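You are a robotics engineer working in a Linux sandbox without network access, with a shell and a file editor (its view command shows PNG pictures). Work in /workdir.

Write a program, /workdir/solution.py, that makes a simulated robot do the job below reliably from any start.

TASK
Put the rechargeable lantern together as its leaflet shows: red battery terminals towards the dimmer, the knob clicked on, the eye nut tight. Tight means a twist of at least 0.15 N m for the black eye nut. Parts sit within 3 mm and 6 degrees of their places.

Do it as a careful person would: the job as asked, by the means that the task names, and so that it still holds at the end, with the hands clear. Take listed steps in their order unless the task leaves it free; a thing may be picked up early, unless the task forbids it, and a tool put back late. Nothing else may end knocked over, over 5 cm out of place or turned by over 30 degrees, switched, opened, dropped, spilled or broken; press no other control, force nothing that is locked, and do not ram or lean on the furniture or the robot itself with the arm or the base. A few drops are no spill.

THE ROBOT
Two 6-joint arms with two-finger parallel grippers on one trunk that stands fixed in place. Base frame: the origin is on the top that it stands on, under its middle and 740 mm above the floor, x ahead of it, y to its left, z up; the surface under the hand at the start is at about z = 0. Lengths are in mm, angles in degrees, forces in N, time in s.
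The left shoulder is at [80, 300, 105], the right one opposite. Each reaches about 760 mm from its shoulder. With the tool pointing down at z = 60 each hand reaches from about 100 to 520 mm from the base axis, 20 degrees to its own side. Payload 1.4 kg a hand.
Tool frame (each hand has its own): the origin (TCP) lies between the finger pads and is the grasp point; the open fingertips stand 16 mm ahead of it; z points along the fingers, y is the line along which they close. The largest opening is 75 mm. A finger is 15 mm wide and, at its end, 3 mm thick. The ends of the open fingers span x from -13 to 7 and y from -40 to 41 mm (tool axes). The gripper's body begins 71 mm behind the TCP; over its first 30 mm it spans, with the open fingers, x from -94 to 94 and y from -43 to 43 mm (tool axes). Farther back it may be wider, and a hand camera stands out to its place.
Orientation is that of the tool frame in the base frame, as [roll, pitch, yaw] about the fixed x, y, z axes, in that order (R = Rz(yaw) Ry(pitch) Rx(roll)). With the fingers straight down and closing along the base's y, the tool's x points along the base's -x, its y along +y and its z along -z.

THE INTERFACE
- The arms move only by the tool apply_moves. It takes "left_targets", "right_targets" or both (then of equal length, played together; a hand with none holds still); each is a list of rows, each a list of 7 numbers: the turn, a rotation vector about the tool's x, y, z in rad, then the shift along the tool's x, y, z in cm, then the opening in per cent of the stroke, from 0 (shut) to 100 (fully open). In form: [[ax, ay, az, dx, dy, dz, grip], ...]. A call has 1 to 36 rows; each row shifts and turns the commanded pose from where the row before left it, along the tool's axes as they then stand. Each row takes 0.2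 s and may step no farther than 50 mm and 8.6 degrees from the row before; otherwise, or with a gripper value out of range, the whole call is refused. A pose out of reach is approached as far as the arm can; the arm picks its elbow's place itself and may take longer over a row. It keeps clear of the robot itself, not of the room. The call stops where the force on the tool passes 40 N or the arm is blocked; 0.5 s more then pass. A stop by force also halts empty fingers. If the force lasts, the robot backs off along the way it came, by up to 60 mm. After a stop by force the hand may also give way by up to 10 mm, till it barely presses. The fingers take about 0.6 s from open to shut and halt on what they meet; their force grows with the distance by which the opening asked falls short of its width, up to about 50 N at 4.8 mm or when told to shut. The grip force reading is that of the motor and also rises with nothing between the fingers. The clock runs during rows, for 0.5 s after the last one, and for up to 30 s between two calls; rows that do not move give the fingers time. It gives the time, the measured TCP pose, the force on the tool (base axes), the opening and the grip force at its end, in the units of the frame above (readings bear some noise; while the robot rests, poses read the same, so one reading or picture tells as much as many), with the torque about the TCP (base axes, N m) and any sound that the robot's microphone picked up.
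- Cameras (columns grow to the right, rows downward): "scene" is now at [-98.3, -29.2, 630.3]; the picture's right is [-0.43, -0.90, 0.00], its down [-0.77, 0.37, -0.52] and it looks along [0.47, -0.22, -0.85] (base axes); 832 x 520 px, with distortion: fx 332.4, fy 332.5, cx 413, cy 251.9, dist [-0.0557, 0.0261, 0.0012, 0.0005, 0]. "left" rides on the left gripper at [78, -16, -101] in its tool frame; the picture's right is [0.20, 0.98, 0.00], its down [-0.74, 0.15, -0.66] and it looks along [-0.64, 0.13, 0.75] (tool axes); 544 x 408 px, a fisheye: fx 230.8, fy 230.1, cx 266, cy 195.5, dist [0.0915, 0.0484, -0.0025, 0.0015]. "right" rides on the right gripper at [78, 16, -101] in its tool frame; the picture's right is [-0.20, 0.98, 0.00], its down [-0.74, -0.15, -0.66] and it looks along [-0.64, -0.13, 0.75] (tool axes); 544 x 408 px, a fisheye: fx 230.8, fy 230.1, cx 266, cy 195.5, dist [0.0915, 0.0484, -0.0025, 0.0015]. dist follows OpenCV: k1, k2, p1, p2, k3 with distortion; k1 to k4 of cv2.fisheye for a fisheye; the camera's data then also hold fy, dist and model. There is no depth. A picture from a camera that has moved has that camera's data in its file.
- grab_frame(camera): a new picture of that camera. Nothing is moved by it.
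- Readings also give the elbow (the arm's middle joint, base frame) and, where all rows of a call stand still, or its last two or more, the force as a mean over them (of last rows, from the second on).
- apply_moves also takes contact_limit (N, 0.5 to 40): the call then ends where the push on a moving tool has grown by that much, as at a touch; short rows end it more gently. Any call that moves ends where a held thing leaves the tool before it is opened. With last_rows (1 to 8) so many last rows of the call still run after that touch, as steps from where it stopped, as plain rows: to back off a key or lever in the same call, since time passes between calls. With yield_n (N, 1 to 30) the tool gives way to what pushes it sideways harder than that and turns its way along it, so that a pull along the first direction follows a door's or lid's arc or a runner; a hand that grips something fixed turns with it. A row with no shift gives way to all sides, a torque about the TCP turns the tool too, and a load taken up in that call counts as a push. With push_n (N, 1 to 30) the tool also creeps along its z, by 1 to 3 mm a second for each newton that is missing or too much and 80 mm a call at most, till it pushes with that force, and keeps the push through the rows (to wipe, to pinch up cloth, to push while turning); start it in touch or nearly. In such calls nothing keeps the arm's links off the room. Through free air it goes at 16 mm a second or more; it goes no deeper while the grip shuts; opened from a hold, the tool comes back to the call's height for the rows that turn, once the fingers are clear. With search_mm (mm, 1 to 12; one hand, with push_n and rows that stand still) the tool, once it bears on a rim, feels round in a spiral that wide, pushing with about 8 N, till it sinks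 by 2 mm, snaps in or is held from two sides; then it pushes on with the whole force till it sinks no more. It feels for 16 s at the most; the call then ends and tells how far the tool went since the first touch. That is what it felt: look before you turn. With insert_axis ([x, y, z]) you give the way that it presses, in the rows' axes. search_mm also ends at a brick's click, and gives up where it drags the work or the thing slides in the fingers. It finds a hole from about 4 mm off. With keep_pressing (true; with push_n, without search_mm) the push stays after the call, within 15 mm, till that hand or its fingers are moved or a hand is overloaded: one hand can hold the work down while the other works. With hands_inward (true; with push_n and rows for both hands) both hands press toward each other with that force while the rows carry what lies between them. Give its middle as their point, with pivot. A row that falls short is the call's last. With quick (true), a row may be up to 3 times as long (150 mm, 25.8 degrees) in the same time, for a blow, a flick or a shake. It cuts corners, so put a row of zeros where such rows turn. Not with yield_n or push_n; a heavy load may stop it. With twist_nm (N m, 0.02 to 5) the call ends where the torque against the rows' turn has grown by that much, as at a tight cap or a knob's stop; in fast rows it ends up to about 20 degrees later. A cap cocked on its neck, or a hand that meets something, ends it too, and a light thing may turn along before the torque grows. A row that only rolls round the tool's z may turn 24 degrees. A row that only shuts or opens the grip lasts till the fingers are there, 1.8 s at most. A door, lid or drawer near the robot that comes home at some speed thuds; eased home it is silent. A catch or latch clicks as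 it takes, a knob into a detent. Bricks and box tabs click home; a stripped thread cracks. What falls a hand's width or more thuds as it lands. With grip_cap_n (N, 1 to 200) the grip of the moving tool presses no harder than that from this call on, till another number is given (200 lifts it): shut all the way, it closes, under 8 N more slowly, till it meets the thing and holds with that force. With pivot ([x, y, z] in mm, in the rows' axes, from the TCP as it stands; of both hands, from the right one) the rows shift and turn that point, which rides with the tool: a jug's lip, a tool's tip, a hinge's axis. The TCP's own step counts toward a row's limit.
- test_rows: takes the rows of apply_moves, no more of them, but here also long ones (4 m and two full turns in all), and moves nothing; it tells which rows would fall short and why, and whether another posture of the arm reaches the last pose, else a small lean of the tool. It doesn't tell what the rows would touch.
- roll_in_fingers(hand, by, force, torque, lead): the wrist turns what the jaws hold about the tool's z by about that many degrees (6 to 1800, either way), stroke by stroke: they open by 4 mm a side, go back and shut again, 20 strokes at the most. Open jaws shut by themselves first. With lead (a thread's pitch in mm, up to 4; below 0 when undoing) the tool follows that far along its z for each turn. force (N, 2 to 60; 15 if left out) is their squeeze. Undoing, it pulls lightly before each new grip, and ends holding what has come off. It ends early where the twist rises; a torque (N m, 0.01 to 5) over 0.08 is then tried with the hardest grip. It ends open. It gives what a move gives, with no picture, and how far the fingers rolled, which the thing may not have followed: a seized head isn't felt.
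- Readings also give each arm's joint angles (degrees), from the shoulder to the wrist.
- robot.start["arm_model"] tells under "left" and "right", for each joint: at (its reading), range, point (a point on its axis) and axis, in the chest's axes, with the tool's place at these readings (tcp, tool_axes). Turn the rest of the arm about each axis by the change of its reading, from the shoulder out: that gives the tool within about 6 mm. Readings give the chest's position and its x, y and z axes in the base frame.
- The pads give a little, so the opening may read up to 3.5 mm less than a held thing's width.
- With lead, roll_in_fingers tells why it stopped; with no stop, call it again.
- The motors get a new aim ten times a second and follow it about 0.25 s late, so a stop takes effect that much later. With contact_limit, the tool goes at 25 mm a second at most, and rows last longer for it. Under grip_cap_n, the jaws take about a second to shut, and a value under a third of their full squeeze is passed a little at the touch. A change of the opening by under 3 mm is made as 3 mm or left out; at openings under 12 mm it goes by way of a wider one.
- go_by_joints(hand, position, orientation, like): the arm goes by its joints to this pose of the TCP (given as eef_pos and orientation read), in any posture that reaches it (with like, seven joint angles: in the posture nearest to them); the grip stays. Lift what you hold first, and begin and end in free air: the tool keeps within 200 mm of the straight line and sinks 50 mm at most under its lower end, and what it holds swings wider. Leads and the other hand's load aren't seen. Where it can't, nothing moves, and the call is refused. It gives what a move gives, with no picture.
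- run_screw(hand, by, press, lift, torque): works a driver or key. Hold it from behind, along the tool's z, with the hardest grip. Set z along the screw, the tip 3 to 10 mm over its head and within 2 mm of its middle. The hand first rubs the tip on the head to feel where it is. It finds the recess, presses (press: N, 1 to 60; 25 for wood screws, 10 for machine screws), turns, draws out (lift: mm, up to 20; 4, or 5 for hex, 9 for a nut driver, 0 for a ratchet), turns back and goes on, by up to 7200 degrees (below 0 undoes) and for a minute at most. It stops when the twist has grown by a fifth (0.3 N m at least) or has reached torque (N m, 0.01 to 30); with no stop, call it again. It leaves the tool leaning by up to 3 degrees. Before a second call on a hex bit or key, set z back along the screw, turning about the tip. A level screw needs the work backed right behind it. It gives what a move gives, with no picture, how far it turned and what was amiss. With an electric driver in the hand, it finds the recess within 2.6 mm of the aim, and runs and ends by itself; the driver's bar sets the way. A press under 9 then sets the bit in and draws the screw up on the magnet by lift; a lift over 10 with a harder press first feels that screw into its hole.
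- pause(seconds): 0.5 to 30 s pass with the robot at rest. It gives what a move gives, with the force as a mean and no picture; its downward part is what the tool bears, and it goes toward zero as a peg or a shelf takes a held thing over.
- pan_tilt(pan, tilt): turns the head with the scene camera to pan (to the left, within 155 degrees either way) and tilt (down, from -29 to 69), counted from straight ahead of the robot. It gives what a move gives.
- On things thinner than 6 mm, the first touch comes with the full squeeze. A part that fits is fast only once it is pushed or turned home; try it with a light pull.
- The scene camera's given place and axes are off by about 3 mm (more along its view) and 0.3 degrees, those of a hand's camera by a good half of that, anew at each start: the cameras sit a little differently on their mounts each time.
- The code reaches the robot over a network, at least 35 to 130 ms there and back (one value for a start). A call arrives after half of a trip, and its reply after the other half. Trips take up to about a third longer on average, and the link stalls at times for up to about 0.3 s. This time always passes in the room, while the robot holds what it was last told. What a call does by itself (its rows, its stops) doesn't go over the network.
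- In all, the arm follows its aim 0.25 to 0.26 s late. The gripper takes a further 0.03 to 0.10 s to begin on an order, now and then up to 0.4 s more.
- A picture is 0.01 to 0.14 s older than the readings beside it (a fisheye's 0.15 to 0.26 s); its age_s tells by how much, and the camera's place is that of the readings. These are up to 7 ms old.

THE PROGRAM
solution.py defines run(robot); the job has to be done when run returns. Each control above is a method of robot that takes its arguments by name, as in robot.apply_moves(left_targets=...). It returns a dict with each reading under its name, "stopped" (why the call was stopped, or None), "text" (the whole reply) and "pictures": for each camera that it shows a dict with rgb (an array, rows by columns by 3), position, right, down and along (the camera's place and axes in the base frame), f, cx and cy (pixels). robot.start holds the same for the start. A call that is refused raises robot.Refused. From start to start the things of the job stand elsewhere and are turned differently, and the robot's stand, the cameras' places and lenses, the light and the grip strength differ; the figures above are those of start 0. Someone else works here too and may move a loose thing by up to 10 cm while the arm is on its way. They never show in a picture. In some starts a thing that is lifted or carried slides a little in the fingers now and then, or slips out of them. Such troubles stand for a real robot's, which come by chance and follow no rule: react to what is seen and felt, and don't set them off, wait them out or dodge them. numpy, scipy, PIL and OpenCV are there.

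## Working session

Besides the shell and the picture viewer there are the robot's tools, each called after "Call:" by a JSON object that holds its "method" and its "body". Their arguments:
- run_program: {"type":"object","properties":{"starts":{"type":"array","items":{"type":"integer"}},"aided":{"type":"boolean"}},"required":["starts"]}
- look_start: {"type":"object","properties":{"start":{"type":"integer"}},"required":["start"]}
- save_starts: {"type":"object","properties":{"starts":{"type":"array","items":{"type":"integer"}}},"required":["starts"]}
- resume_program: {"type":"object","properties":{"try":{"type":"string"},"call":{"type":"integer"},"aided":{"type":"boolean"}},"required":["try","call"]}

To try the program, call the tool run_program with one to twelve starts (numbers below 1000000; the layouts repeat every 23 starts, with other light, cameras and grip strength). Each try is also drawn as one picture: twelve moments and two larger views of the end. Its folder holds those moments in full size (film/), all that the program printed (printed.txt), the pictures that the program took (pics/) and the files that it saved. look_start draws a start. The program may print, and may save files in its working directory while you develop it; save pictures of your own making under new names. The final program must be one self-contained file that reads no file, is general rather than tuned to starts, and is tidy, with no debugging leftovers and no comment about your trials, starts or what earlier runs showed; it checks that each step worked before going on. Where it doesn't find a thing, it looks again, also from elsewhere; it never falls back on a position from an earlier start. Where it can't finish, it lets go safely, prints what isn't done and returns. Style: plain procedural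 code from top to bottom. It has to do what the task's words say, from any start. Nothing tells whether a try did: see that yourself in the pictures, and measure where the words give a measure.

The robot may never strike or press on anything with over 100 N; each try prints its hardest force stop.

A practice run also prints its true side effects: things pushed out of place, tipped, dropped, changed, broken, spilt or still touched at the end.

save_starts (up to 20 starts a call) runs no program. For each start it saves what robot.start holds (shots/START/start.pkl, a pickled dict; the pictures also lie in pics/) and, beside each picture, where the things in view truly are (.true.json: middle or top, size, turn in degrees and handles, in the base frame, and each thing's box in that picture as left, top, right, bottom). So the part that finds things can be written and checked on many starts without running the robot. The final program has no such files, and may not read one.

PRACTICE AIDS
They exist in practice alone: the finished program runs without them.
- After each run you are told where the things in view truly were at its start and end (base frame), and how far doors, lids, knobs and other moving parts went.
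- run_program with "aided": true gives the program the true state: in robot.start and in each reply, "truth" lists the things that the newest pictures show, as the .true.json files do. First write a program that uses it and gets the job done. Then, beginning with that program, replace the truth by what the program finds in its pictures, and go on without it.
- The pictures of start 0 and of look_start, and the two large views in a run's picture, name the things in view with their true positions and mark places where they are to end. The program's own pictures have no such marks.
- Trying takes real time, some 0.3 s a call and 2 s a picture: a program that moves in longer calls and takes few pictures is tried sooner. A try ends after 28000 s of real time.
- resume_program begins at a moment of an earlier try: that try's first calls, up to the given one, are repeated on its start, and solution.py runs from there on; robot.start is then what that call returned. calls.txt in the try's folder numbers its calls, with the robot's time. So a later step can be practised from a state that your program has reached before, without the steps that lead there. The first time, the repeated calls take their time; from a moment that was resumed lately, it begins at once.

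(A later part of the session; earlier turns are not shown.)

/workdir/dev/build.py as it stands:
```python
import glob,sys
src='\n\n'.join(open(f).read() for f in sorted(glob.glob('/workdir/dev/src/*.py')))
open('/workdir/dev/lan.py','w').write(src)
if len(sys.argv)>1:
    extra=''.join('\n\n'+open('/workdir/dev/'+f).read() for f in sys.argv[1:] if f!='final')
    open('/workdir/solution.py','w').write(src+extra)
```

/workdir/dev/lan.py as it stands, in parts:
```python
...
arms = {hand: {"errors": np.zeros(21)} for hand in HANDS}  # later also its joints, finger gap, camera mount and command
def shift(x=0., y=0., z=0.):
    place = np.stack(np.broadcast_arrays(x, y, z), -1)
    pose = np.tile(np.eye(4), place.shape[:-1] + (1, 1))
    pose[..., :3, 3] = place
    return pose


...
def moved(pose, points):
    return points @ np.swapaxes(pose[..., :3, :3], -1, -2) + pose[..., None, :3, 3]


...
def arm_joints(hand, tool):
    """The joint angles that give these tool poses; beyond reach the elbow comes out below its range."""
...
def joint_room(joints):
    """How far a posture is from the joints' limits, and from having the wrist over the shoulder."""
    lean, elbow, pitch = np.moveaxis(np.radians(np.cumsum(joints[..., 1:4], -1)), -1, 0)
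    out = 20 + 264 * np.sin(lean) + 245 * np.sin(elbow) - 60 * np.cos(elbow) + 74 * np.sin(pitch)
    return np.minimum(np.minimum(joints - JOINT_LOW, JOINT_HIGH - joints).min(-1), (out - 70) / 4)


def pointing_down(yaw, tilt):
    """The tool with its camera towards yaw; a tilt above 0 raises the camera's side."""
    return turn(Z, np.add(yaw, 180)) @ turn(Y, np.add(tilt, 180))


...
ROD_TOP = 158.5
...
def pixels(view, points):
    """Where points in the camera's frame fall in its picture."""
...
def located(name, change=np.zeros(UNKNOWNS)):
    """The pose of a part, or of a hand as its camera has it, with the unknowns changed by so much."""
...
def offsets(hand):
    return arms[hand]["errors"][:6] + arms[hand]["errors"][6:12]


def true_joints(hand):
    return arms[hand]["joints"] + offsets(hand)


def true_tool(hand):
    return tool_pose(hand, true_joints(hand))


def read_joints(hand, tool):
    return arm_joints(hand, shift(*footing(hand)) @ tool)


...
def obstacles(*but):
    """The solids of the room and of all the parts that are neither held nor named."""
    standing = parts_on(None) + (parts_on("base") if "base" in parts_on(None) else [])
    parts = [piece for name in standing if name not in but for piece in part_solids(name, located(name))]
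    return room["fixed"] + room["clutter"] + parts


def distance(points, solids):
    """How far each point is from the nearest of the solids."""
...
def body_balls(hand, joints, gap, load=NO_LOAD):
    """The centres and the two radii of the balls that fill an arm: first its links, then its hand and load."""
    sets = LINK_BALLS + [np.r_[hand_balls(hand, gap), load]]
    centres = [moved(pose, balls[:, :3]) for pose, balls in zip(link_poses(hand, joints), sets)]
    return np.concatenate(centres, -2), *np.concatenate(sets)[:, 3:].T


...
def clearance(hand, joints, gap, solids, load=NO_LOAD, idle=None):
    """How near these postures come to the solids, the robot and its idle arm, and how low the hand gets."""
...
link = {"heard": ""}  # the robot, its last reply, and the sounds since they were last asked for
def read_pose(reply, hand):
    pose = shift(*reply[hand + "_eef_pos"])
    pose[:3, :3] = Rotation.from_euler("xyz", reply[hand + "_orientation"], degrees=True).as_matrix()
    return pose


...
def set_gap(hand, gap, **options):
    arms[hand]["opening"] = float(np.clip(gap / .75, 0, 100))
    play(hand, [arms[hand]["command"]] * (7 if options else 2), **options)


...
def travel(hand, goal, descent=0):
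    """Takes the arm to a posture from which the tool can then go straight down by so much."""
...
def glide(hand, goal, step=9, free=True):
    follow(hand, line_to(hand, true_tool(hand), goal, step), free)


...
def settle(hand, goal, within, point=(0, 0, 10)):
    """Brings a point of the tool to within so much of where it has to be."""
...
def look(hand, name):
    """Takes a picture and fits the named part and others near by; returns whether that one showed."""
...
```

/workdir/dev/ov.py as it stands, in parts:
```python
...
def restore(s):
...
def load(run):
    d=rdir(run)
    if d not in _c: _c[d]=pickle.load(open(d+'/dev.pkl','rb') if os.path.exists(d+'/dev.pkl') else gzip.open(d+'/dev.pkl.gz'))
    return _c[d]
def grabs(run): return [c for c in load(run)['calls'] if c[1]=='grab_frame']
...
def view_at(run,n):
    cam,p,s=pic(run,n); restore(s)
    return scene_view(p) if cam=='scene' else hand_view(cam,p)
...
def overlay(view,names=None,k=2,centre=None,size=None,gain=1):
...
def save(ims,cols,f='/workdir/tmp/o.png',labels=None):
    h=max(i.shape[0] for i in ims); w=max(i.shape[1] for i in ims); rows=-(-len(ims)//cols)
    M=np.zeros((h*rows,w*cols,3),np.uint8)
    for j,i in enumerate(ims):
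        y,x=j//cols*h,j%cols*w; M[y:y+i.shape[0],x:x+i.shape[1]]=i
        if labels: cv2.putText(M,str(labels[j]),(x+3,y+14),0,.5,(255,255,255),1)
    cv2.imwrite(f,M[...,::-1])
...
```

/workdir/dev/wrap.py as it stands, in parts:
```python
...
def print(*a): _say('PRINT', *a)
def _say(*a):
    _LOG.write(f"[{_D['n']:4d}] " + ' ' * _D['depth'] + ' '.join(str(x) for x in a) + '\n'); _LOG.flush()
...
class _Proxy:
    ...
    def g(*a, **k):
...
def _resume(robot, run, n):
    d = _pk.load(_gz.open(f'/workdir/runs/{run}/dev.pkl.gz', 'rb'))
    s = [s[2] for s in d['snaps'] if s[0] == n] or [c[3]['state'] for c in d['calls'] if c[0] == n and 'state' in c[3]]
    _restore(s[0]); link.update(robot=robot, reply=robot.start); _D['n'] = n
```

```bash
cd /workdir/dev; cat > rod.py <<'EOF'
from ov import *
# rod.py run from to hand: rod top in the tool's frame (estimate), and nearest ball
r,a,b,h=sys.argv[1],int(sys.argv[2]),int(sys.argv[3]),sys.argv[4]
for n,k,kw,c in load(r)['calls']:
    if n>b: break
    if 'state' in c: S=c['state']
    if n>=a and h+'_eef_pos' in c:
        restore(S); arms[h]['joints']=read_joints(h,read_pose(c,h)); T=true_tool(h)
        p=moved(inv(T)@located('base'),np.array([[0,0,ROD_TOP]]))[0]
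        cs,rs,_=body_balls(h,true_joints(h),c[h+'_finger_gap']); d=distance(cs,obstacles())-rs; i=d.argmin()
        print(n,'rod',p.round(1),'z',T[2,3].round(1),'F tool',(T[:3,:3].T@c[h+'_ft_force']).round(),'Tq',(T[:3,:3].T@c[h+'_torque']).round(2),'near',d[i].round(1),moved(inv(T),cs[i:i+1])[0].round())
EOF
python3 rod.py 27_159 158 176 right; echo; python3 rod.py 27_160 291 305 right; echo;  python3 rod.py 27_151 523 535 right; echo;  python3 rod.py 27_151 85 97 right
```

```text
158 rod [-94.6   0.5 -62.2] z 53.3 F tool [-2. -1. -2.] Tq [-0.04 -0.02 -0.02] near 4.2 [-80.  10. -76.]
159 rod [-94.1   0.1 -62.8] z 52.7 F tool [-1. -0. -2.] Tq [ 0.1  -0.25 -0.11] near 3.7 [-80.  10. -76.]
160 rod [-94.7  -0.2 -62.6] z 52.7 F tool [-1.  1. -2.] Tq [ 0.06 -0.21 -0.03] near 4.4 [-80.  10. -76.]
161 rod [-94.7   0.1 -63. ] z 52.6 F tool [-1.  4. -2.] Tq [ 0.11 -0.29 -0.05] near 4.0 [-80.  10. -76.]
162 rod [-94.7   0.  -63.2] z 52.5 F tool [-0. -2. -6.] Tq [ 0.04 -0.46 -0.  ] near 3.9 [-80.  10. -76.]
163 rod [-94.9   0.4 -63.8] z 51.0 F tool [ -1.  -2. -11.] Tq [ 0.04 -0.86 -0.04] near 3.5 [-80.  10. -76.]
164 rod [-97.4  -2.7 -62.2] z 51.8 F tool [-1.  3.  1.] Tq [ 0.05 -0.06 -0.02] near 5.5 [-80. -10. -76.]
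165 rod [-95.6  -1.3 -63.9] z 50.2 F tool [-1. -1. -7.] Tq [ 0.06 -0.58 -0.06] near 3.8 [-80. -10. -76.]
166 rod [-96.5  -2.1 -63. ] z 51.8 F tool [1. 1. 0.] Tq [ 0.04 -0.13 -0.02] near 4.6 [-80. -10. -76.]
167 rod [-95.1  -0.3 -63.8] z 50.5 F tool [-3.  1. -6.] Tq [ 0.05 -0.54 -0.09] near 3.9 [-80.  10. -76.]
168 rod [-98.3  -1.6 -62.8] z 50.8 F tool [ 0. -1.  1.] Tq [-0.   -0.07 -0.  ] near 6.3 [-80. -10. -76.]
169 rod [-98.5  -0.1 -63.2] z 49.4 F tool [-2.  1. -6.] Tq [ 0.1  -0.41 -0.14] near 6.6 [-80.  10. -76.]
170 rod [-97.5  -1.7 -63.6] z 50.6 F tool [0. 2. 2.] Tq [ 0.07 -0.14  0.05] near 5.2 [-80. -10. -76.]
171 rod [-99.9   0.2 -66.4] z 47.0 F tool [-1.  0. -6.] Tq [-0.05 -0.36 -0.01] near 5.9 [-80.  10. -76.]
172 rod [-100.5    0.3  -66.4] z 46.6 F tool [-2. -1. -9.] Tq [-0.   -0.13 -0.07] near 6.0 [  6. -16.  14.]
173 rod [-97.2  -1.2 -64.2] z 50.4 F tool [ 2. -3.  0.] Tq [-0.   -0.1  -0.07] near 4.8 [-80. -10. -76.]
174 rod [-99.   -0.2 -66.7] z 47.4 F tool [ 2. -1. -9.] Tq [-0.03 -0.51 -0.08] near 5.3 [-80.  10. -76.]
175 rod [-99.5  -0.8 -66.8] z 46.8 F tool [-1.  1. -8.] Tq [ 0.04 -0.56 -0.1 ] near 5.4 [-80. -10. -76.]
176 rod [-99.6   1.  -64.4] z 48.7 F tool [1. 1. 2.] Tq [ 0.05 -0.09 -0.05] near 6.5 [-80.  10. -76.]

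292 rod [-88.4   0.4 -62.6] z 58.6 F tool [ 0.  3. -3.] Tq [ 0.11 -0.19 -0.02] near -0.0 [-80. -10. -76.]
293 rod [-88.6   0.5 -63.1] z 58.1 F tool [ 1. -0. -5.] Tq [-0.04 -0.4   0.13] near -0.3 [-80. -10. -76.]
294 rod [-88.6   0.6 -63.6] z 57.8 F tool [ 1. -2. -7.] Tq [-0.12 -0.6   0.16] near -0.6 [-80. -10. -76.]
295 rod [-86.1  -0.2 -64.4] z 58.8 F tool [ 1. -3. -3.] Tq [-0.04 -0.44  0.06] near -2.5 [-80. -10. -76.]
296 rod [-88.   -0.5 -63.6] z 58.1 F tool [-2. -1. -4.] Tq [-0.01 -0.23 -0.01] near -1.4 [-80. -10. -76.]
297 rod [-90.1   0.1 -64.1] z 55.7 F tool [ -1.   0. -10.] Tq [-0.03 -0.7   0.12] near -0.5 [-80. -10. -76.]
298 rod [-86.5   0.2 -63.6] z 59.1 F tool [ 2. -1. -1.] Tq [ 0.03 -0.33  0.07] near -1.5 [-80. -10. -76.]
299 rod [-89.5  -0.4 -63.7] z 57.0 F tool [-2. -1. -8.] Tq [-0.06 -0.47  0.2 ] near -0.8 [-80. -10. -76.]
300 rod [-89.6   0.4 -63.1] z 57.6 F tool [-0. -3.  2.] Tq [-0.04 -0.06 -0.01] near 0.1 [-80. -10. -76.]
301 rod [-89.8   0.2 -63.7] z 56.5 F tool [-3.  1. -7.] Tq [ 0.   -0.44  0.01] near -0.4 [-80. -10. -76.]
302 rod [-88.9   0.8 -61.8] z 59.2 F tool [-1.  1.  1.] Tq [-0.02 -0.12 -0.03] near 1.0 [-80. -10. -76.]
303 rod [-89.6   0.6 -63.9] z 56.7 F tool [-2.  2. -8.] Tq [-0.02 -0.51  0.07] near -0.4 [-80. -10. -76.]
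304 rod [-88.7  -1.1 -62.6] z 58.6 F tool [-0.  4. -1.] Tq [ 0.09 -0.38  0.02] near -0.6 [-80. -10. -76.]
305 rod [-89.8  -1.4 -63.7] z 56.5 F tool [-3.  1. -8.] Tq [-0.09 -0.55  0.14] near -1.1 [-80. -10. -76.]

524 rod [-90.6  -1.3 -63.1] z 55.2 F tool [ 2.  0. -1.] Tq [0.03 0.02 0.  ] near 0.6 [-80. -10. -76.]
525 rod [-89.3  -1.5 -63.2] z 55.9 F tool [ 3.  0. -1.] Tq [-0.01 -0.25  0.02] near -0.1 [-80. -10. -76.]
526 rod [-89.5  -3.2 -62.5] z 56.3 F tool [-2. -0.  1.] Tq [ 0.04 -0.01  0.02] near -0.3 [-80. -10. -76.]
527 rod [-92.   -0.4 -62.1] z 55.2 F tool [-2.  1.  1.] Tq [ 0.07 -0.03  0.  ] near 2.4 [-80. -10. -76.]
528 rod [-90.9  -1.  -63.1] z 55.3 F tool [ 4. -1. -1.] Tq [ 0.   -0.26 -0.01] near 0.9 [-80. -10. -76.]
529 rod [-86.2  -1.3 -65.1] z 55.0 F tool [-1. -0. -6.] Tq [-0.03 -0.29 -0.  ] near -2.7 [-80. -10. -76.]
530 rod [-90.4  -1.2 -57.4] z 60.0 F tool [1. 1. 3.] Tq [ 0.01 -0.02  0.03] near 5.0 [-80. -10. -76.]
531 rod [-91.1  -1.4 -63.5] z 54.1 F tool [ 0.  0. -3.] Tq [ 0.02 -0.2  -0.01] near 0.5 [-80. -10. -76.]
532 rod [-90.8  -1.4 -59.7] z 58.2 F tool [ 1. -1.  3.] Tq [-0.02 -0.03 -0.07] near 3.3 [-80. -10. -76.]
533 rod [-89.9  -1.7 -63.7] z 54.6 F tool [-0. -1. -3.] Tq [-0.03 -0.23 -0.03] near -0.3 [-80. -10. -76.]
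534 rod [-90.8  -1.1 -58.7] z 58.8 F tool [-0.  1.  1.] Tq [ 0.    0.02 -0.04] near 4.2 [-80. -10. -76.]
535 rod [-90.1  -1.6 -63.7] z 54.3 F tool [ 2. -0. -5.] Tq [-0.04 -0.3  -0.05] near -0.2 [-80. -10. -76.]

85 rod [ 48.4  -1.7 -99.6] z 51.8 F tool [-1.  2.  0.] Tq [ 0.01 -0.04  0.03] near 9.4 [  41.   11. -116.]
86 rod [  47.6   -3.3 -104.4] z 47.4 F tool [-0. -1. -4.] Tq [ 0.16 -0.29  0.02] near 6.7 [  41.   11. -116.]
87 rod [  47.6   -3.1 -105. ] z 46.9 F tool [ 1.  3. -9.] Tq [ 0.39 -0.71  0.07] near 6.2 [  41.   11. -116.]
88 rod [  46.3   -2.4 -101.1] z 50.8 F tool [ 1. -2.  2.] Tq [ 0.02 -0.07  0.  ] near 8.2 [  41.   11. -116.]
89 rod [  47.8   -3.2 -104.4] z 47.3 F tool [ 1.  1. -7.] Tq [ 0.27 -0.64  0.14] near 6.7 [  41.   11. -116.]
90 rod [  48.    -1.7 -102. ] z 49.6 F tool [-1.  3.  0.] Tq [-0.02  0.   -0.03] near 7.4 [  41.   11. -116.]
91 rod [  48.4   -2.4 -104.6] z 47.1 F tool [ 2.  2. -7.] Tq [ 0.45 -0.72  0.01] near 6.2 [  41.   11. -116.]
92 rod [  47.8   -3.8 -101.6] z 50.2 F tool [-1. -1.  1.] Tq [ 0.01  0.01 -0.01] near 9.0 [  41.   11. -116.]
93 rod [  49.    -4.8 -103.7] z 47.8 F tool [ 1.  2. -8.] Tq [ 0.45 -0.69  0.08] near 7.5 [-2. 26. 14.]
94 rod [  45.5   -1.2 -102.3] z 49.7 F tool [-1. -1.  3.] Tq [-0.04  0.04  0.06] near 6.3 [  41.   11. -116.]
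95 rod [  46.    -1.7 -104. ] z 48.0 F tool [-0.  2. -8.] Tq [0.27 0.03 0.02] near 5.5 [  41.   11. -116.]
96 rod [  50.3   -0.7 -101.5] z 49.6 F tool [1. 1. 3.] Tq [-0.    0.03 -0.05] near 8.0 [  41.   11. -116.]
97 rod [  49.2   -1.3 -103.6] z 47.9 F tool [ 1.  2. -8.] Tq [ 0.41 -0.68  0.02] near 6.5 [  41.   11. -116.]
```

```bash
cd /workdir/dev; python3 - <<'EOF'
from ov import *
h='right'; tr={}
for n,k,kw,c in load('27_151')['calls']:
    if n>91: break
    if 'state' in c: S=c['state']
    for t in c.get('truth') or []: tr[t['name']]=t
    C=c
restore(S); arms[h]['joints']=read_joints(h,read_pose(C,h)); T=true_tool(h)
for n,t in tr.items():
    if norm(np.array(t['centre'][:2])-T[:2,3])<200: print(n,t['centre'],t['foot_top_z'],moved(inv(T),np.array([[*t['centre'][:2],t['foot_top_z'][1]]]))[0].round())
print({n:located(n)[:2,3].round().tolist() for n in things}); print(true_joints(h))
print([g[0] for g in grabs('27_151')][:40])
v=view_at('27_151',83); save([overlay(v,k=2)],1)
EOF
ls ../runs/027_start151/film
```

```text
lantern base [308.0, -117.0, 79.0] [0.0, 159.0] [  49.   -2. -105.]
dimmer switch [350.0, 17.0, 27.0] [0.0, 54.0] [107. 115.  12.]
lamp column [387.0, -42.0, 32.0] [0.0, 64.0] [ 41. 106. -10.]
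clear globe [370.0, -259.0, 42.0] [0.0, 84.0] [-112.  -43.  -57.]
{'first battery': [326.0, -136.0], 'column': [388.0, -43.0], 'nut': [499.0, -313.0], 'knob': [187.0, 178.0], 'dimmer': [351.0, 17.0], 'base': [307.0, -118.0], 'deck': [182.0, 13.0], 'second battery': [78.0, -136.0], 'globe': [369.0, -260.0], 'reflector': [423.0, -371.0], 'hood': [614.0, -304.0]}
[ 19.3   14.23 108.94  60.16  80.55  70.19]
[2, 4, 6, 13, 15, 17, 22, 25, 28, 31, 34, 37, 41, 43, 48, 51, 54, 64, 68, 70, 72, 75, 78, 79, 83, 139, 197, 258, 270, 274, 276, 279, 282, 285, 294, 298, 300, 305, 308, 312]
00_0s.png
01_31s.png
02_113s.png
03_182s.png
04_351s.png
05_548s.png
06_760s.png
07_942s.png
08_1293s.png
09_1596s.png
10_2069s.png
11_2266s.png
```

```bash
cd /workdir/dev; python3 - <<'EOF'
from ov import *
ims=[]
for s,f in ((151,'03_182s'),(151,'07_942s'),(159,None),(160,None)):
    fs=sorted(glob.glob(f'/workdir/runs/027_start{s}/film/*.png'))
    f=[x for x in fs if f in x][0] if f else fs[4]
    im=cv2.imread(f)[...,::-1]; print(im.shape); ims.append(im)
save(ims,2)
EOF
```

```text
(400, 640, 3)
(400, 640, 3)
(400, 640, 3)
(400, 640, 3)
```

View /workdir/tmp/o.png

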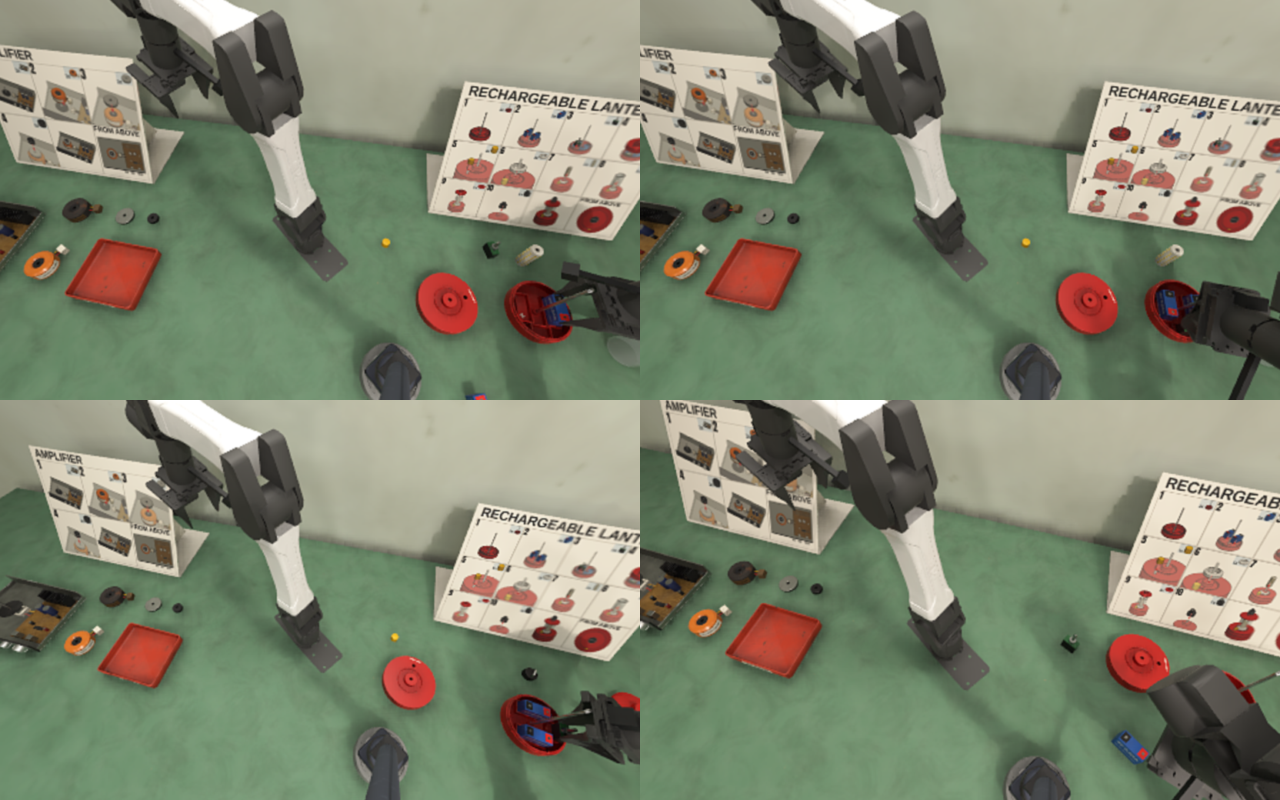

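```bash
cd /workdir/dev; python3 - <<'EOF'
from ov import *
ims=[]
for r,n in (('27_151',83),('27_151',34)):
    v=view_at(r,n); k=2; h='right'
    im=cv2.resize(np.uint8((255*(v['rgb']/255.)**.55)),None,fx=k,fy=k,interpolation=cv2.INTER_CUBIC)
    M=inv(v['pose'])@true_tool(h); g=arms[h]['gap']/2
    for p,col in [((-95,y,-63),(255,0,0)) for y in range(-43,44,6)]+[((-90,y,-53),(255,255,0)) for y in (-33,33)]+[((x,s*g,z),(0,255,255)) for s in (1,-1) for x,z in ((-46,-46),(-18,-12),(-70,-59),(-32,-29))]:
        u,w=(pixels(v,moved(M,np.array([p],float)))[0]+.5)*k; cv2.circle(im,(int(u),int(w)),2,col,-1)
    ims.append(im[300:,200:900])
save(ims,2)
EOF
```

```text
(no output)
```

View /workdir/tmp/o.png

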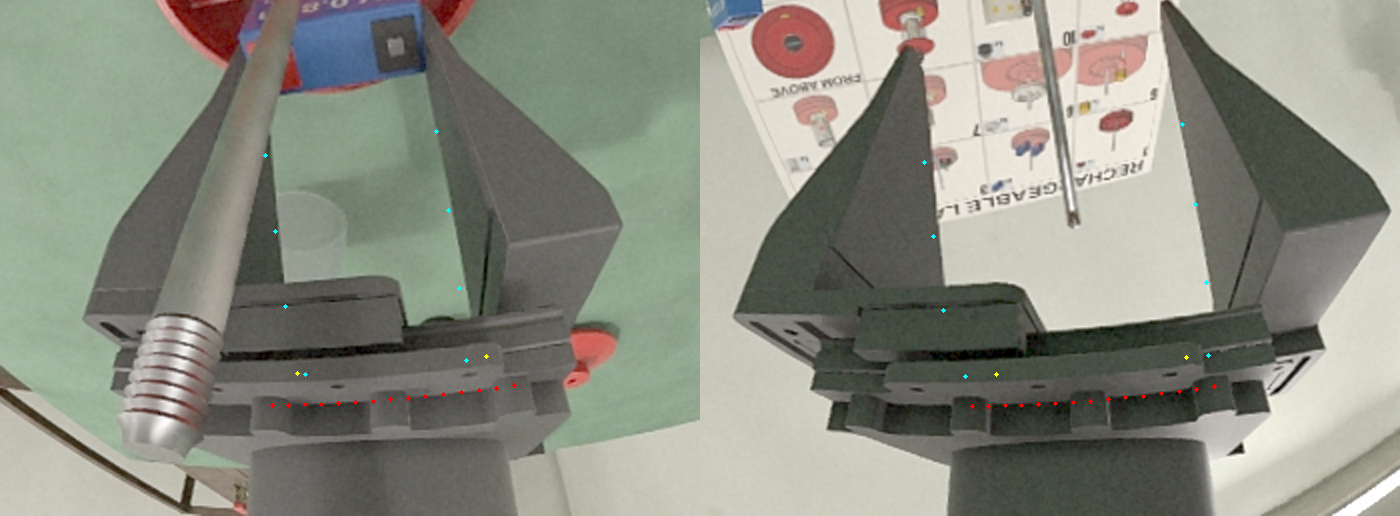

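```bash
cd /workdir/dev; cat > exp.py <<'EOF'
def _main(robot):
    _resume(robot, '027_start151', 34); _D['max'] = 4000
    h = 'right'
    def tb():
        t = [t for t in _D.get('truth', []) if 'lantern base' in t['name']]
        return (np.array(t[0]['centre']), t[0]['tilt']) if t else (None, None)
    def tool(x, y, z): return shift(*located('base')[:2, 3], ROD_TOP) @ pointing_down(0, 0) @ shift(-x, -y, -z)
    set_gap(h, 50)
    travel(h, arm_joints(h, tool(0, 0, 30)))
    P = [(48, y, -88, -112) for y in (-15, -9, -3, 3, 12, 21, 27, 33)] + [(22, y, -88, -112) for y in (-9, -3, 9, 21)]
    P += [(70, y, -76, -112) for y in (-15, -9, -3, 16, 36, 42)] + [(85, y, -76, -112) for y in (-9, -3, 16, 40, 46)] + [(100, 16, -80, -112), (108, 16, -80, -112)]
    for x, z0 in ((-88, -42), (-75, -32), (-60, -20), (-45, -8), (-30, 4)):
        P += [(x, y, z0, -78) for y in (-54, -45, -36, -28, 0, 28, 36, 45, 54)]
    for x, y, z0, z1 in P:
        glide(h, tool(x, y, 30)); look(h, 'base')
        settle(h, tool(x, y, z0 + 4), 1.)
        b0, z, why = tb(), z0, 'free'
        while z >= z1:
            glide(h, tool(x, y, z), 4, free=False); b = tb()
            p = moved(inv(true_tool(h)) @ located('base'), np.array([[0, 0, ROD_TOP]]))[0]
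            if b[0] is not None and b0[0] is not None and (norm(b[0] - b0[0]) > 1.5 or b[1] > 0): why = f'moved {b[0] - b0[0]} {b[1]}'; break
            if p[2] > z + 3.5: why = 'held'; break
            z -= 2.5
        _say('PROBE', x, y, p.round(1), why, link['reply'][h + '_ft_force'])
        glide(h, tool(x, y, 30), 15, free=False)
EOF
python3 build.py wrap.py exp.py
```

```text
(no output)
```

Call:
{"method": "resume_program", "body": {"try": "027_start151", "call": 34, "aided": true}}

```text
start 151: the program ran to its end; ended at 72 s after 1 calls; force stops 0; side effects: none; picture: runs/028_start151/film.png
truly, at the start (base frame, mm): lantern base middle [308.0, -117.0, 79.0], turned -50.0 degrees; blue battery middle [509.0, -160.0, 17.0], turned 95.0 degrees; blue battery middle [80.0, -137.0, 17.0], turned 151.0 degrees; dimmer switch middle [350.0, 17.0, 27.0], turned -122.0 degrees; lantern deck middle [182.0, 12.0, 18.0], turned 61.0 degrees; reflector ring middle [424.0, -368.0, 7.0], turned 136.0 degrees; lamp column middle [387.0, -42.0, 32.0], turned 162.0 degrees; clear globe middle [370.0, -259.0, 42.0], turned 135.0 degrees; lantern hood middle [614.0, -300.0, 14.0], turned -12.0 degrees; yellow dimmer knob middle [187.0, 181.0, 8.0], turned 96.0 degrees; black eye nut middle [500.0, -310.0, 15.0], turned -139.0 degrees; lantern leaflet middle [534.0, 71.0, 133.0], turned -50.0 degrees
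truly, at the end (base frame, mm): lantern base middle [308.0, -117.0, 79.0], turned -50.0 degrees; blue battery middle [509.0, -160.0, 17.0], turned 95.0 degrees; blue battery middle [80.0, -137.0, 17.0], turned 151.0 degrees; dimmer switch middle [350.0, 17.0, 27.0], turned -122.0 degrees; lantern deck middle [182.0, 12.0, 18.0], turned 61.0 degrees; lamp column middle [387.0, -42.0, 32.0], turned 162.0 degrees; clear globe middle [370.0, -259.0, 42.0], turned 135.0 degrees; lantern hood middle [614.0, -300.0, 14.0], turned -12.0 degrees; yellow dimmer knob middle [187.0, 181.0, 8.0], turned 96.0 degrees; black eye nut middle [500.0, -310.0, 15.0], turned -139.0 degrees; clamp disc middle [-245.0, 633.0, 5.0], turned -50.0 degrees; lantern leaflet middle [534.0, 71.0, 133.0], turned -50.0 degrees; scrap tray middle [-310.0, 500.0, 12.0], turned -50.0 degrees; burnt transformer middle [-319.0, 713.0, 14.0], turned -30.0 degrees
EXC Trouble('no free way for the right hand')
placed 0 cpu 2 real 64
```

```bash
cd /workdir/dev; python3 - <<'EOF'
from ov import *
D=load('27_151'); restore([s[2] for s in D['snaps'] if s[0]==34][0]); h='right'
for z in (30,0,-30,-100):
  for yaw in (0,30):
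    q=arm_joints(h,shift(*located('base')[:2, 3], ROD_TOP) @ pointing_down(yaw, 0) @ shift(0,0,-z)); print(z,yaw,q.round(),joint_room(q),clearance(h,q,50,obstacles()))
EOF
```

```text
30 0 [  44.   -0.   90.   90.   90. -136.] -18.062181965434775 (np.float64(26.64462743486677), np.float64(172.3392857142857))
30 30 [  39.   -2.   92.   90.   90. -171.] -52.55546337025294 (np.float64(26.64461408342634), np.float64(172.33928571428572))
0 0 [  44.   -1.   98.   83.   90. -136.] -18.062181965434775 (np.float64(22.00332805088588), np.float64(142.33928571428578))
0 30 [  39.   -3.  100.   83.   90. -171.] -52.55546337025294 (np.float64(22.003331865583146), np.float64(142.33928571428567))
-30 0 [  44.   -2.  105.   76.   90. -136.] -18.062181965434775 (np.float64(22.00332805088588), np.float64(112.33928571428571))
-30 30 [  39.   -4.  108.   76.   90. -171.] -52.55546337025294 (np.float64(22.003331865583146), np.float64(112.33928571428571))
-100 0 [  44.    1.  119.   60.   90. -136.] -18.062181965434775 (np.float64(-6.338096618652344), np.float64(42.339285714285744))
-100 30 [  39.   -2.  122.   60.   90. -171.] -52.55546337025294 (np.float64(-6.338094711303711), np.float64(42.33928571428569))
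```

```bash
cd /workdir/dev; sed -i 's/pointing_down(0, 0)/pointing_down(160, 0)/' exp.py; python3 build.py wrap.py exp.py
```

```text
(no output)
```

Call:
{"method": "resume_program", "body": {"try": "027_start151", "call": 34, "aided": true}}

```text
start 151: the program ran to its end; ended at 79 s after 3 calls; force stops 0; side effects: none; picture: runs/029_start151/film.png
truly, at the start (base frame, mm): lantern base middle [308.0, -117.0, 79.0], turned -50.0 degrees; blue battery middle [509.0, -160.0, 17.0], turned 95.0 degrees; blue battery middle [80.0, -137.0, 17.0], turned 151.0 degrees; dimmer switch middle [350.0, 17.0, 27.0], turned -122.0 degrees; lantern deck middle [182.0, 12.0, 18.0], turned 61.0 degrees; reflector ring middle [424.0, -368.0, 7.0], turned 136.0 degrees; lamp column middle [387.0, -42.0, 32.0], turned 162.0 degrees; clear globe middle [370.0, -259.0, 42.0], turned 135.0 degrees; lantern hood middle [614.0, -300.0, 14.0], turned -12.0 degrees; yellow dimmer knob middle [187.0, 181.0, 8.0], turned 96.0 degrees; black eye nut middle [500.0, -310.0, 15.0], turned -139.0 degrees; lantern leaflet middle [534.0, 71.0, 133.0], turned -50.0 degrees
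truly, at the end (base frame, mm): lantern base middle [308.0, -117.0, 79.0], turned -50.0 degrees; blue battery middle [509.0, -160.0, 17.0], turned 95.0 degrees; blue battery middle [80.0, -137.0, 17.0], turned 151.0 degrees; dimmer switch middle [350.0, 17.0, 27.0], turned -122.0 degrees; lantern deck middle [182.0, 12.0, 18.0], turned 61.0 degrees; reflector ring middle [424.0, -368.0, 7.0], turned 136.0 degrees; lamp column middle [387.0, -42.0, 32.0], turned 162.0 degrees; clear globe middle [370.0, -259.0, 42.0], turned 135.0 degrees; lantern hood middle [614.0, -300.0, 14.0], turned -12.0 degrees; yellow dimmer knob middle [187.0, 181.0, 8.0], turned 96.0 degrees; lantern leaflet middle [534.0, 71.0, 133.0], turned -50.0 degrees; clamp disc middle [-245.0, 633.0, 5.0], turned -50.0 degrees; scrap tray middle [-310.0, 500.0, 12.0], turned -50.0 degrees; burnt transformer middle [-319.0, 713.0, 14.0], turned -30.0 degrees
EXC Trouble('the right hand cannot reach that far')
placed 0 cpu 1 real 8
```

```bash
cd /workdir/dev; grep -E "PROBE|Error|TROUBLE" ../runs/029_start151/log.txt | sed -E 's/  */ /g; s/^\[ ?[0-9]*\] PROBE//' | cut -c1-90
```

```text
[ 37] TROUBLE in glide the right hand cannot reach that far
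```

```bash
cd /workdir/dev; sed -i 's/pointing_down(160, 0)/pointing_down(170, -14)/; s/, 30))/, 22))/g; s/y, 30), 15/y, 22), 15/' exp.py; grep -n "22)" exp.py; python3 - <<'EOF'
from ov import *
D=load('27_151'); restore([s[2] for s in D['snaps'] if s[0]==34][0]); h='right'
for x in (-88,0,108):
  for y in (-54,54):
    q=arm_joints(h,shift(*located('base')[:2, 3], ROD_TOP) @ pointing_down(170, -14) @ shift(-x,-y,-22)); print(x,y,q.round(),joint_room(q-offsets(h)))
EOF
python3 build.py wrap.py exp.py
```

```text
9:    travel(h, arm_joints(h, tool(0, 0, 22)))
15:        glide(h, tool(x, y, 22)); look(h, 'base')
25:        glide(h, tool(x, y, 22), 15, free=False)
-88 -54 [ 58.   4.  91.  79. 103.  67.] 11.72693633341089
-88 54 [ 47. -17. 110.  79. 102.  56.] 11.865224571728447
0 -54 [ 45.  14.  75.  83. 101.  54.] 8.181515448728149
0 54 [30. -5. 96. 78. 99. 40.] 12.433102468092173
108 -54 [32. 39. 32. 99. 99. 42.] -8.45128464309228
108 54 [19. 16. 66. 85. 97. 28.] 5.565232756243233
```

```bash
cd /workdir/dev; sed -i 's/tool(x, y, 22)/tool(x, y, 22 if x < 0 else -50)/g' exp.py; sed -i "s/^    for x, y, z0, z1 in P:/    for x, y, z0, z1 in P:\n        if (x, y) in ((48, -15), (-88, -54)): glide(h, tool(48, 0, 22))/" exp.py; python3 build.py wrap.py exp.py
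```

```text
(no output)
```

Call:
{"method": "resume_program", "body": {"try": "027_start151", "call": 34, "aided": true}}

```text
start 151: the program ran to its end; ended at 1757 s after 1433 calls; force stops 0; side effects: none; picture: runs/030_start151/film.png
truly, at the start (base frame, mm): lantern base middle [308.0, -117.0, 79.0], turned -50.0 degrees; blue battery middle [509.0, -160.0, 17.0], turned 95.0 degrees; blue battery middle [80.0, -137.0, 17.0], turned 151.0 degrees; dimmer switch middle [350.0, 17.0, 27.0], turned -122.0 degrees; lantern deck middle [182.0, 12.0, 18.0], turned 61.0 degrees; reflector ring middle [424.0, -368.0, 7.0], turned 136.0 degrees; lamp column middle [387.0, -42.0, 32.0], turned 162.0 degrees; clear globe middle [370.0, -259.0, 42.0], turned 135.0 degrees; lantern hood middle [614.0, -300.0, 14.0], turned -12.0 degrees; yellow dimmer knob middle [187.0, 181.0, 8.0], turned 96.0 degrees; black eye nut middle [500.0, -310.0, 15.0], turned -139.0 degrees; lantern leaflet middle [534.0, 71.0, 133.0], turned -50.0 degrees
truly, at the end (base frame, mm): lantern base middle [309.0, -116.0, 79.0], turned -51.0 degrees; blue battery middle [509.0, -160.0, 17.0], turned 95.0 degrees; blue battery middle [80.0, -137.0, 17.0], turned 151.0 degrees; dimmer switch middle [350.0, 17.0, 27.0], turned -122.0 degrees; lantern deck middle [182.0, 12.0, 18.0], turned 61.0 degrees; reflector ring middle [424.0, -368.0, 7.0], turned 136.0 degrees; lamp column middle [387.0, -42.0, 32.0], turned 162.0 degrees; clear globe middle [370.0, -259.0, 42.0], turned 135.0 degrees; lantern hood middle [614.0, -300.0, 14.0], turned -12.0 degrees; yellow dimmer knob middle [187.0, 181.0, 8.0], turned 96.0 degrees; black eye nut middle [500.0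, -310.0, 15.0], turned -139.0 degrees; clamp disc middle [-245.0, 633.0, 5.0], turned -50.0 degrees; lantern leaflet middle [534.0, 71.0, 133.0], turned -50.0 degrees; scrap tray middle [-310.0, 500.0, 12.0], turned -50.0 degrees; burnt transformer middle [-319.0, 713.0, 14.0], turned -30.0 degrees
placed 0 cpu 20 real 1934
```

```bash
cd /workdir/dev; grep -E "PROBE|Error|TROUBLE" ../runs/030_start151/log.txt | sed -E 's/  */ /g; s/^\[ ?[0-9]*\] PROBE//' | cut -c1-90
```

```text
 48 -15 [ 48.7 -14.5 -110.9] free [3.2, 1.5, -1.0]
 48 -9 [ 50.1 -6.8 -109.8] free [0.4, 1.8, 1.9]
 48 -3 [ 46.8 -1.7 -109.6] free [-0.3, 0.8, 1.6]
 48 3 [ 47.6 3.6 -109.9] free [-0.5, 0.2, 1.4]
 48 12 [ 48.3 13.8 -109.7] free [-1.1, 0.5, 1.3]
 48 21 [ 46.9 21.1 -108.5] free [0.1, -0.5, 1.1]
 48 27 [ 47.2 27.6 -110.7] free [0.3, 0.1, 1.0]
 48 33 [ 48.9 32.7 -108.6] free [-1.1, 0.5, 0.7]
 22 -9 [ 21.9 -9.2 -108. ] free [1.1, -0.3, 1.1]
 22 -3 [ 21.5 -4.1 -109.4] free [0.1, 1.0, 1.9]
 22 9 [ 21.9 9.3 -110. ] free [0.0, -0.4, 2.9]
 22 21 [ 23.5 21. -108.4] free [-0.4, 0.0, 1.7]
 70 -15 [ 70.2 -14.2 -110.2] free [-0.7, -0.2, 1.6]
 70 -9 [ 68.9 -8. -112.2] free [3.1, 1.2, -0.5]
 70 -3 [ 69.2 -2.2 -111.6] free [-0.2, -0.4, 2.2]
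 70 16 [ 69.7 15. -107.9] free [-0.1, 0.0, 2.1]
 70 36 [ 69.5 36.9 -110.3] free [0.1, 1.4, 0.7]
 70 42 [ 69. 43.5 -110.7] free [-0.5, 0.9, 1.0]
 85 -9 [ 84. -8.6 -111.8] free [1.5, 0.8, 1.5]
 85 -3 [ 84.8 -4.3 -108.8] free [0.4, 0.2, 1.9]
 85 16 [ 84.7 15.5 -95.9] held [-1.0, 0.3, 2.6]
 85 40 [ 83.8 40.8 -110.4] free [-1.2, 0.1, -0.4]
 85 46 [ 83.6 47.3 -110.8] free [-1.3, 0.8, 0.5]
 100 16 [ 100.2 16.9 -109.2] free [-0.4, -1.2, 2.2]
 108 16 [ 106.7 15.9 -110.9] free [0.1, 0.4, -0.1]
 -88 -54 [-89.2 -53.3 -75.8] free [-0.8, 0.3, 1.9]
 -88 -45 [-87.5 -44.7 -50.7] moved [ 1. -1. 1.] 1 [-0.7, 0.8, 4.7]
 -88 -36 [-87.9 -35.5 -50.5] held [-1.9, 1.5, 4.8]
 -88 -28 [-87.8 -27.3 -70.7] held [-1.4, 1.2, 4.7]
 -88 0 [-86.6 -1. -64.4] moved [1. 0. 1.] 1 [-2.9, 0.0, 5.6]
 -88 28 [-84.8 25.9 -64.3] held [-1.3, 0.8, 3.3]
 -88 36 [-86.7 34.5 -50.8] moved [1. 0. 1.] 1 [-1.7, -0.3, 3.3]
 -88 45 [-87.7 43.6 -50.4] moved [1. 1. 1.] 1 [-0.6, 0.5, 3.9]
 -88 54 [-89.7 54.4 -79.4] free [1.2, 2.1, 1.3]
 -75 -54 [-74.6 -53.8 -74. ] free [-0.2, 1.4, 1.5]
 -75 -45 [-75. -45.5 -45.4] held [-2.0, 1.2, 6.2]
 -75 -36 [-75.4 -33.9 -45.4] held [-1.7, 3.2, 6.6]
 -75 -28 [-75.1 -27. -74.6] free [-0.5, 1.7, 4.4]
 -75 0 [-74. -0.1 -64. ] moved [1. 0. 1.] 1 [-3.2, 0.6, 7.3]
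 -75 28 [-73.4 28.5 -44.6] held [-1.8, -0.2, 3.1]
 -75 36 [-74.4 35.3 -45.6] moved [1. 1. 1.] 1 [-1.3, 1.1, 3.9]
 -75 45 [-75. 43.8 -45.5] moved [1. 1. 1.] 1 [-1.4, 1.4, 5.1]
 -75 54 [-76.1 55.4 -77.6] free [1.3, 1.8, 1.9]
 -60 -54 [-59.1 -53.9 -76.6] free [0.2, 1.4, 0.4]
 -60 -45 [-60.3 -44.4 -37.9] held [-0.6, 2.4, 9.2]
 -60 -36 [-60. -36.3 -37.7] held [-1.8, 2.3, 6.4]
 -60 -28 [-61.8 -26.7 -74.2] free [-1.6, 0.1, 2.8]
 -60 0 [-60.6 0.9 -63.8] held [-1.1, 1.5, 5.4]
 -60 28 [-59.7 25.7 -41.3] held [-1.4, 1.2, 2.9]
 -60 36 [-60.5 35. -38.1] held [-4.0, -0.9, 4.2]
 -60 45 [-59.6 45.5 -40.8] held [0.3, -1.6, 2.6]
 -60 54 [-60.5 54.7 -75.7] free [-0.8, 1.0, 1.1]
 -45 -54 [-45.4 -54.5 -75.3] free [0.0, 0.4, 1.4]
 -45 -45 [-44. -45.5 -51.2] held [-2.1, 0.1, 3.3]
 -45 -36 [-47.8 -35.3 -28.1] held [-2.3, 0.5, 2.1]
 -45 -28 [-45.6 -25.5 -63.4] held [-0.3, 0.3, 6.6]
 -45 0 [-45.7 0.8 -64. ] held [0.5, -0.3, 4.9]
 -45 28 [-46. 26.1 -26.6] held [-0.9, 0.9, 2.4]
 -45 36 [-46.9 34.4 -29.6] moved [ 1. -1. 1.] 1 [-1.1, 1.1, 4.3]
 -45 45 [-44.4 44.9 -52.3] held [-0.7, -1.1, 5.2]
 -45 54 [-45.2 53.5 -79.1] free [-0.6, -0.4, 0.5]
 -30 -54 [-30.2 -54.2 -74.1] free [0.1, -0.1, 1.2]
 -30 -45 [-30.9 -44.9 -51.5] held [-1.6, 1.7, 5.0]
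 -30 -36 [-29.2 -40.6 -27. ] moved [ 0. -1. 1.] 1 [0.6, 2.3, 2.6]
 -30 -28 [-33.4 -26.6 -14.3] held [-0.6, 0.9, 3.5]
 -30 0 [-31.1 0.5 -64.4] held [0.2, 1.9, 8.4]
 -30 28 [-31.2 28.4 -10.5] held [-0.7, 0.3, 7.8]
 -30 36 [-29.8 36.1 -22.7] moved [0. 1. 1.] 1 [-1.3, 0.0, 2.8]
 -30 45 [-30.9 45.7 -12.4] held [-0.3, 0.7, 0.8]
 -30 54 [-32.3 53.5 -76.1] free [-0.6, 0.2, 0.6]
```

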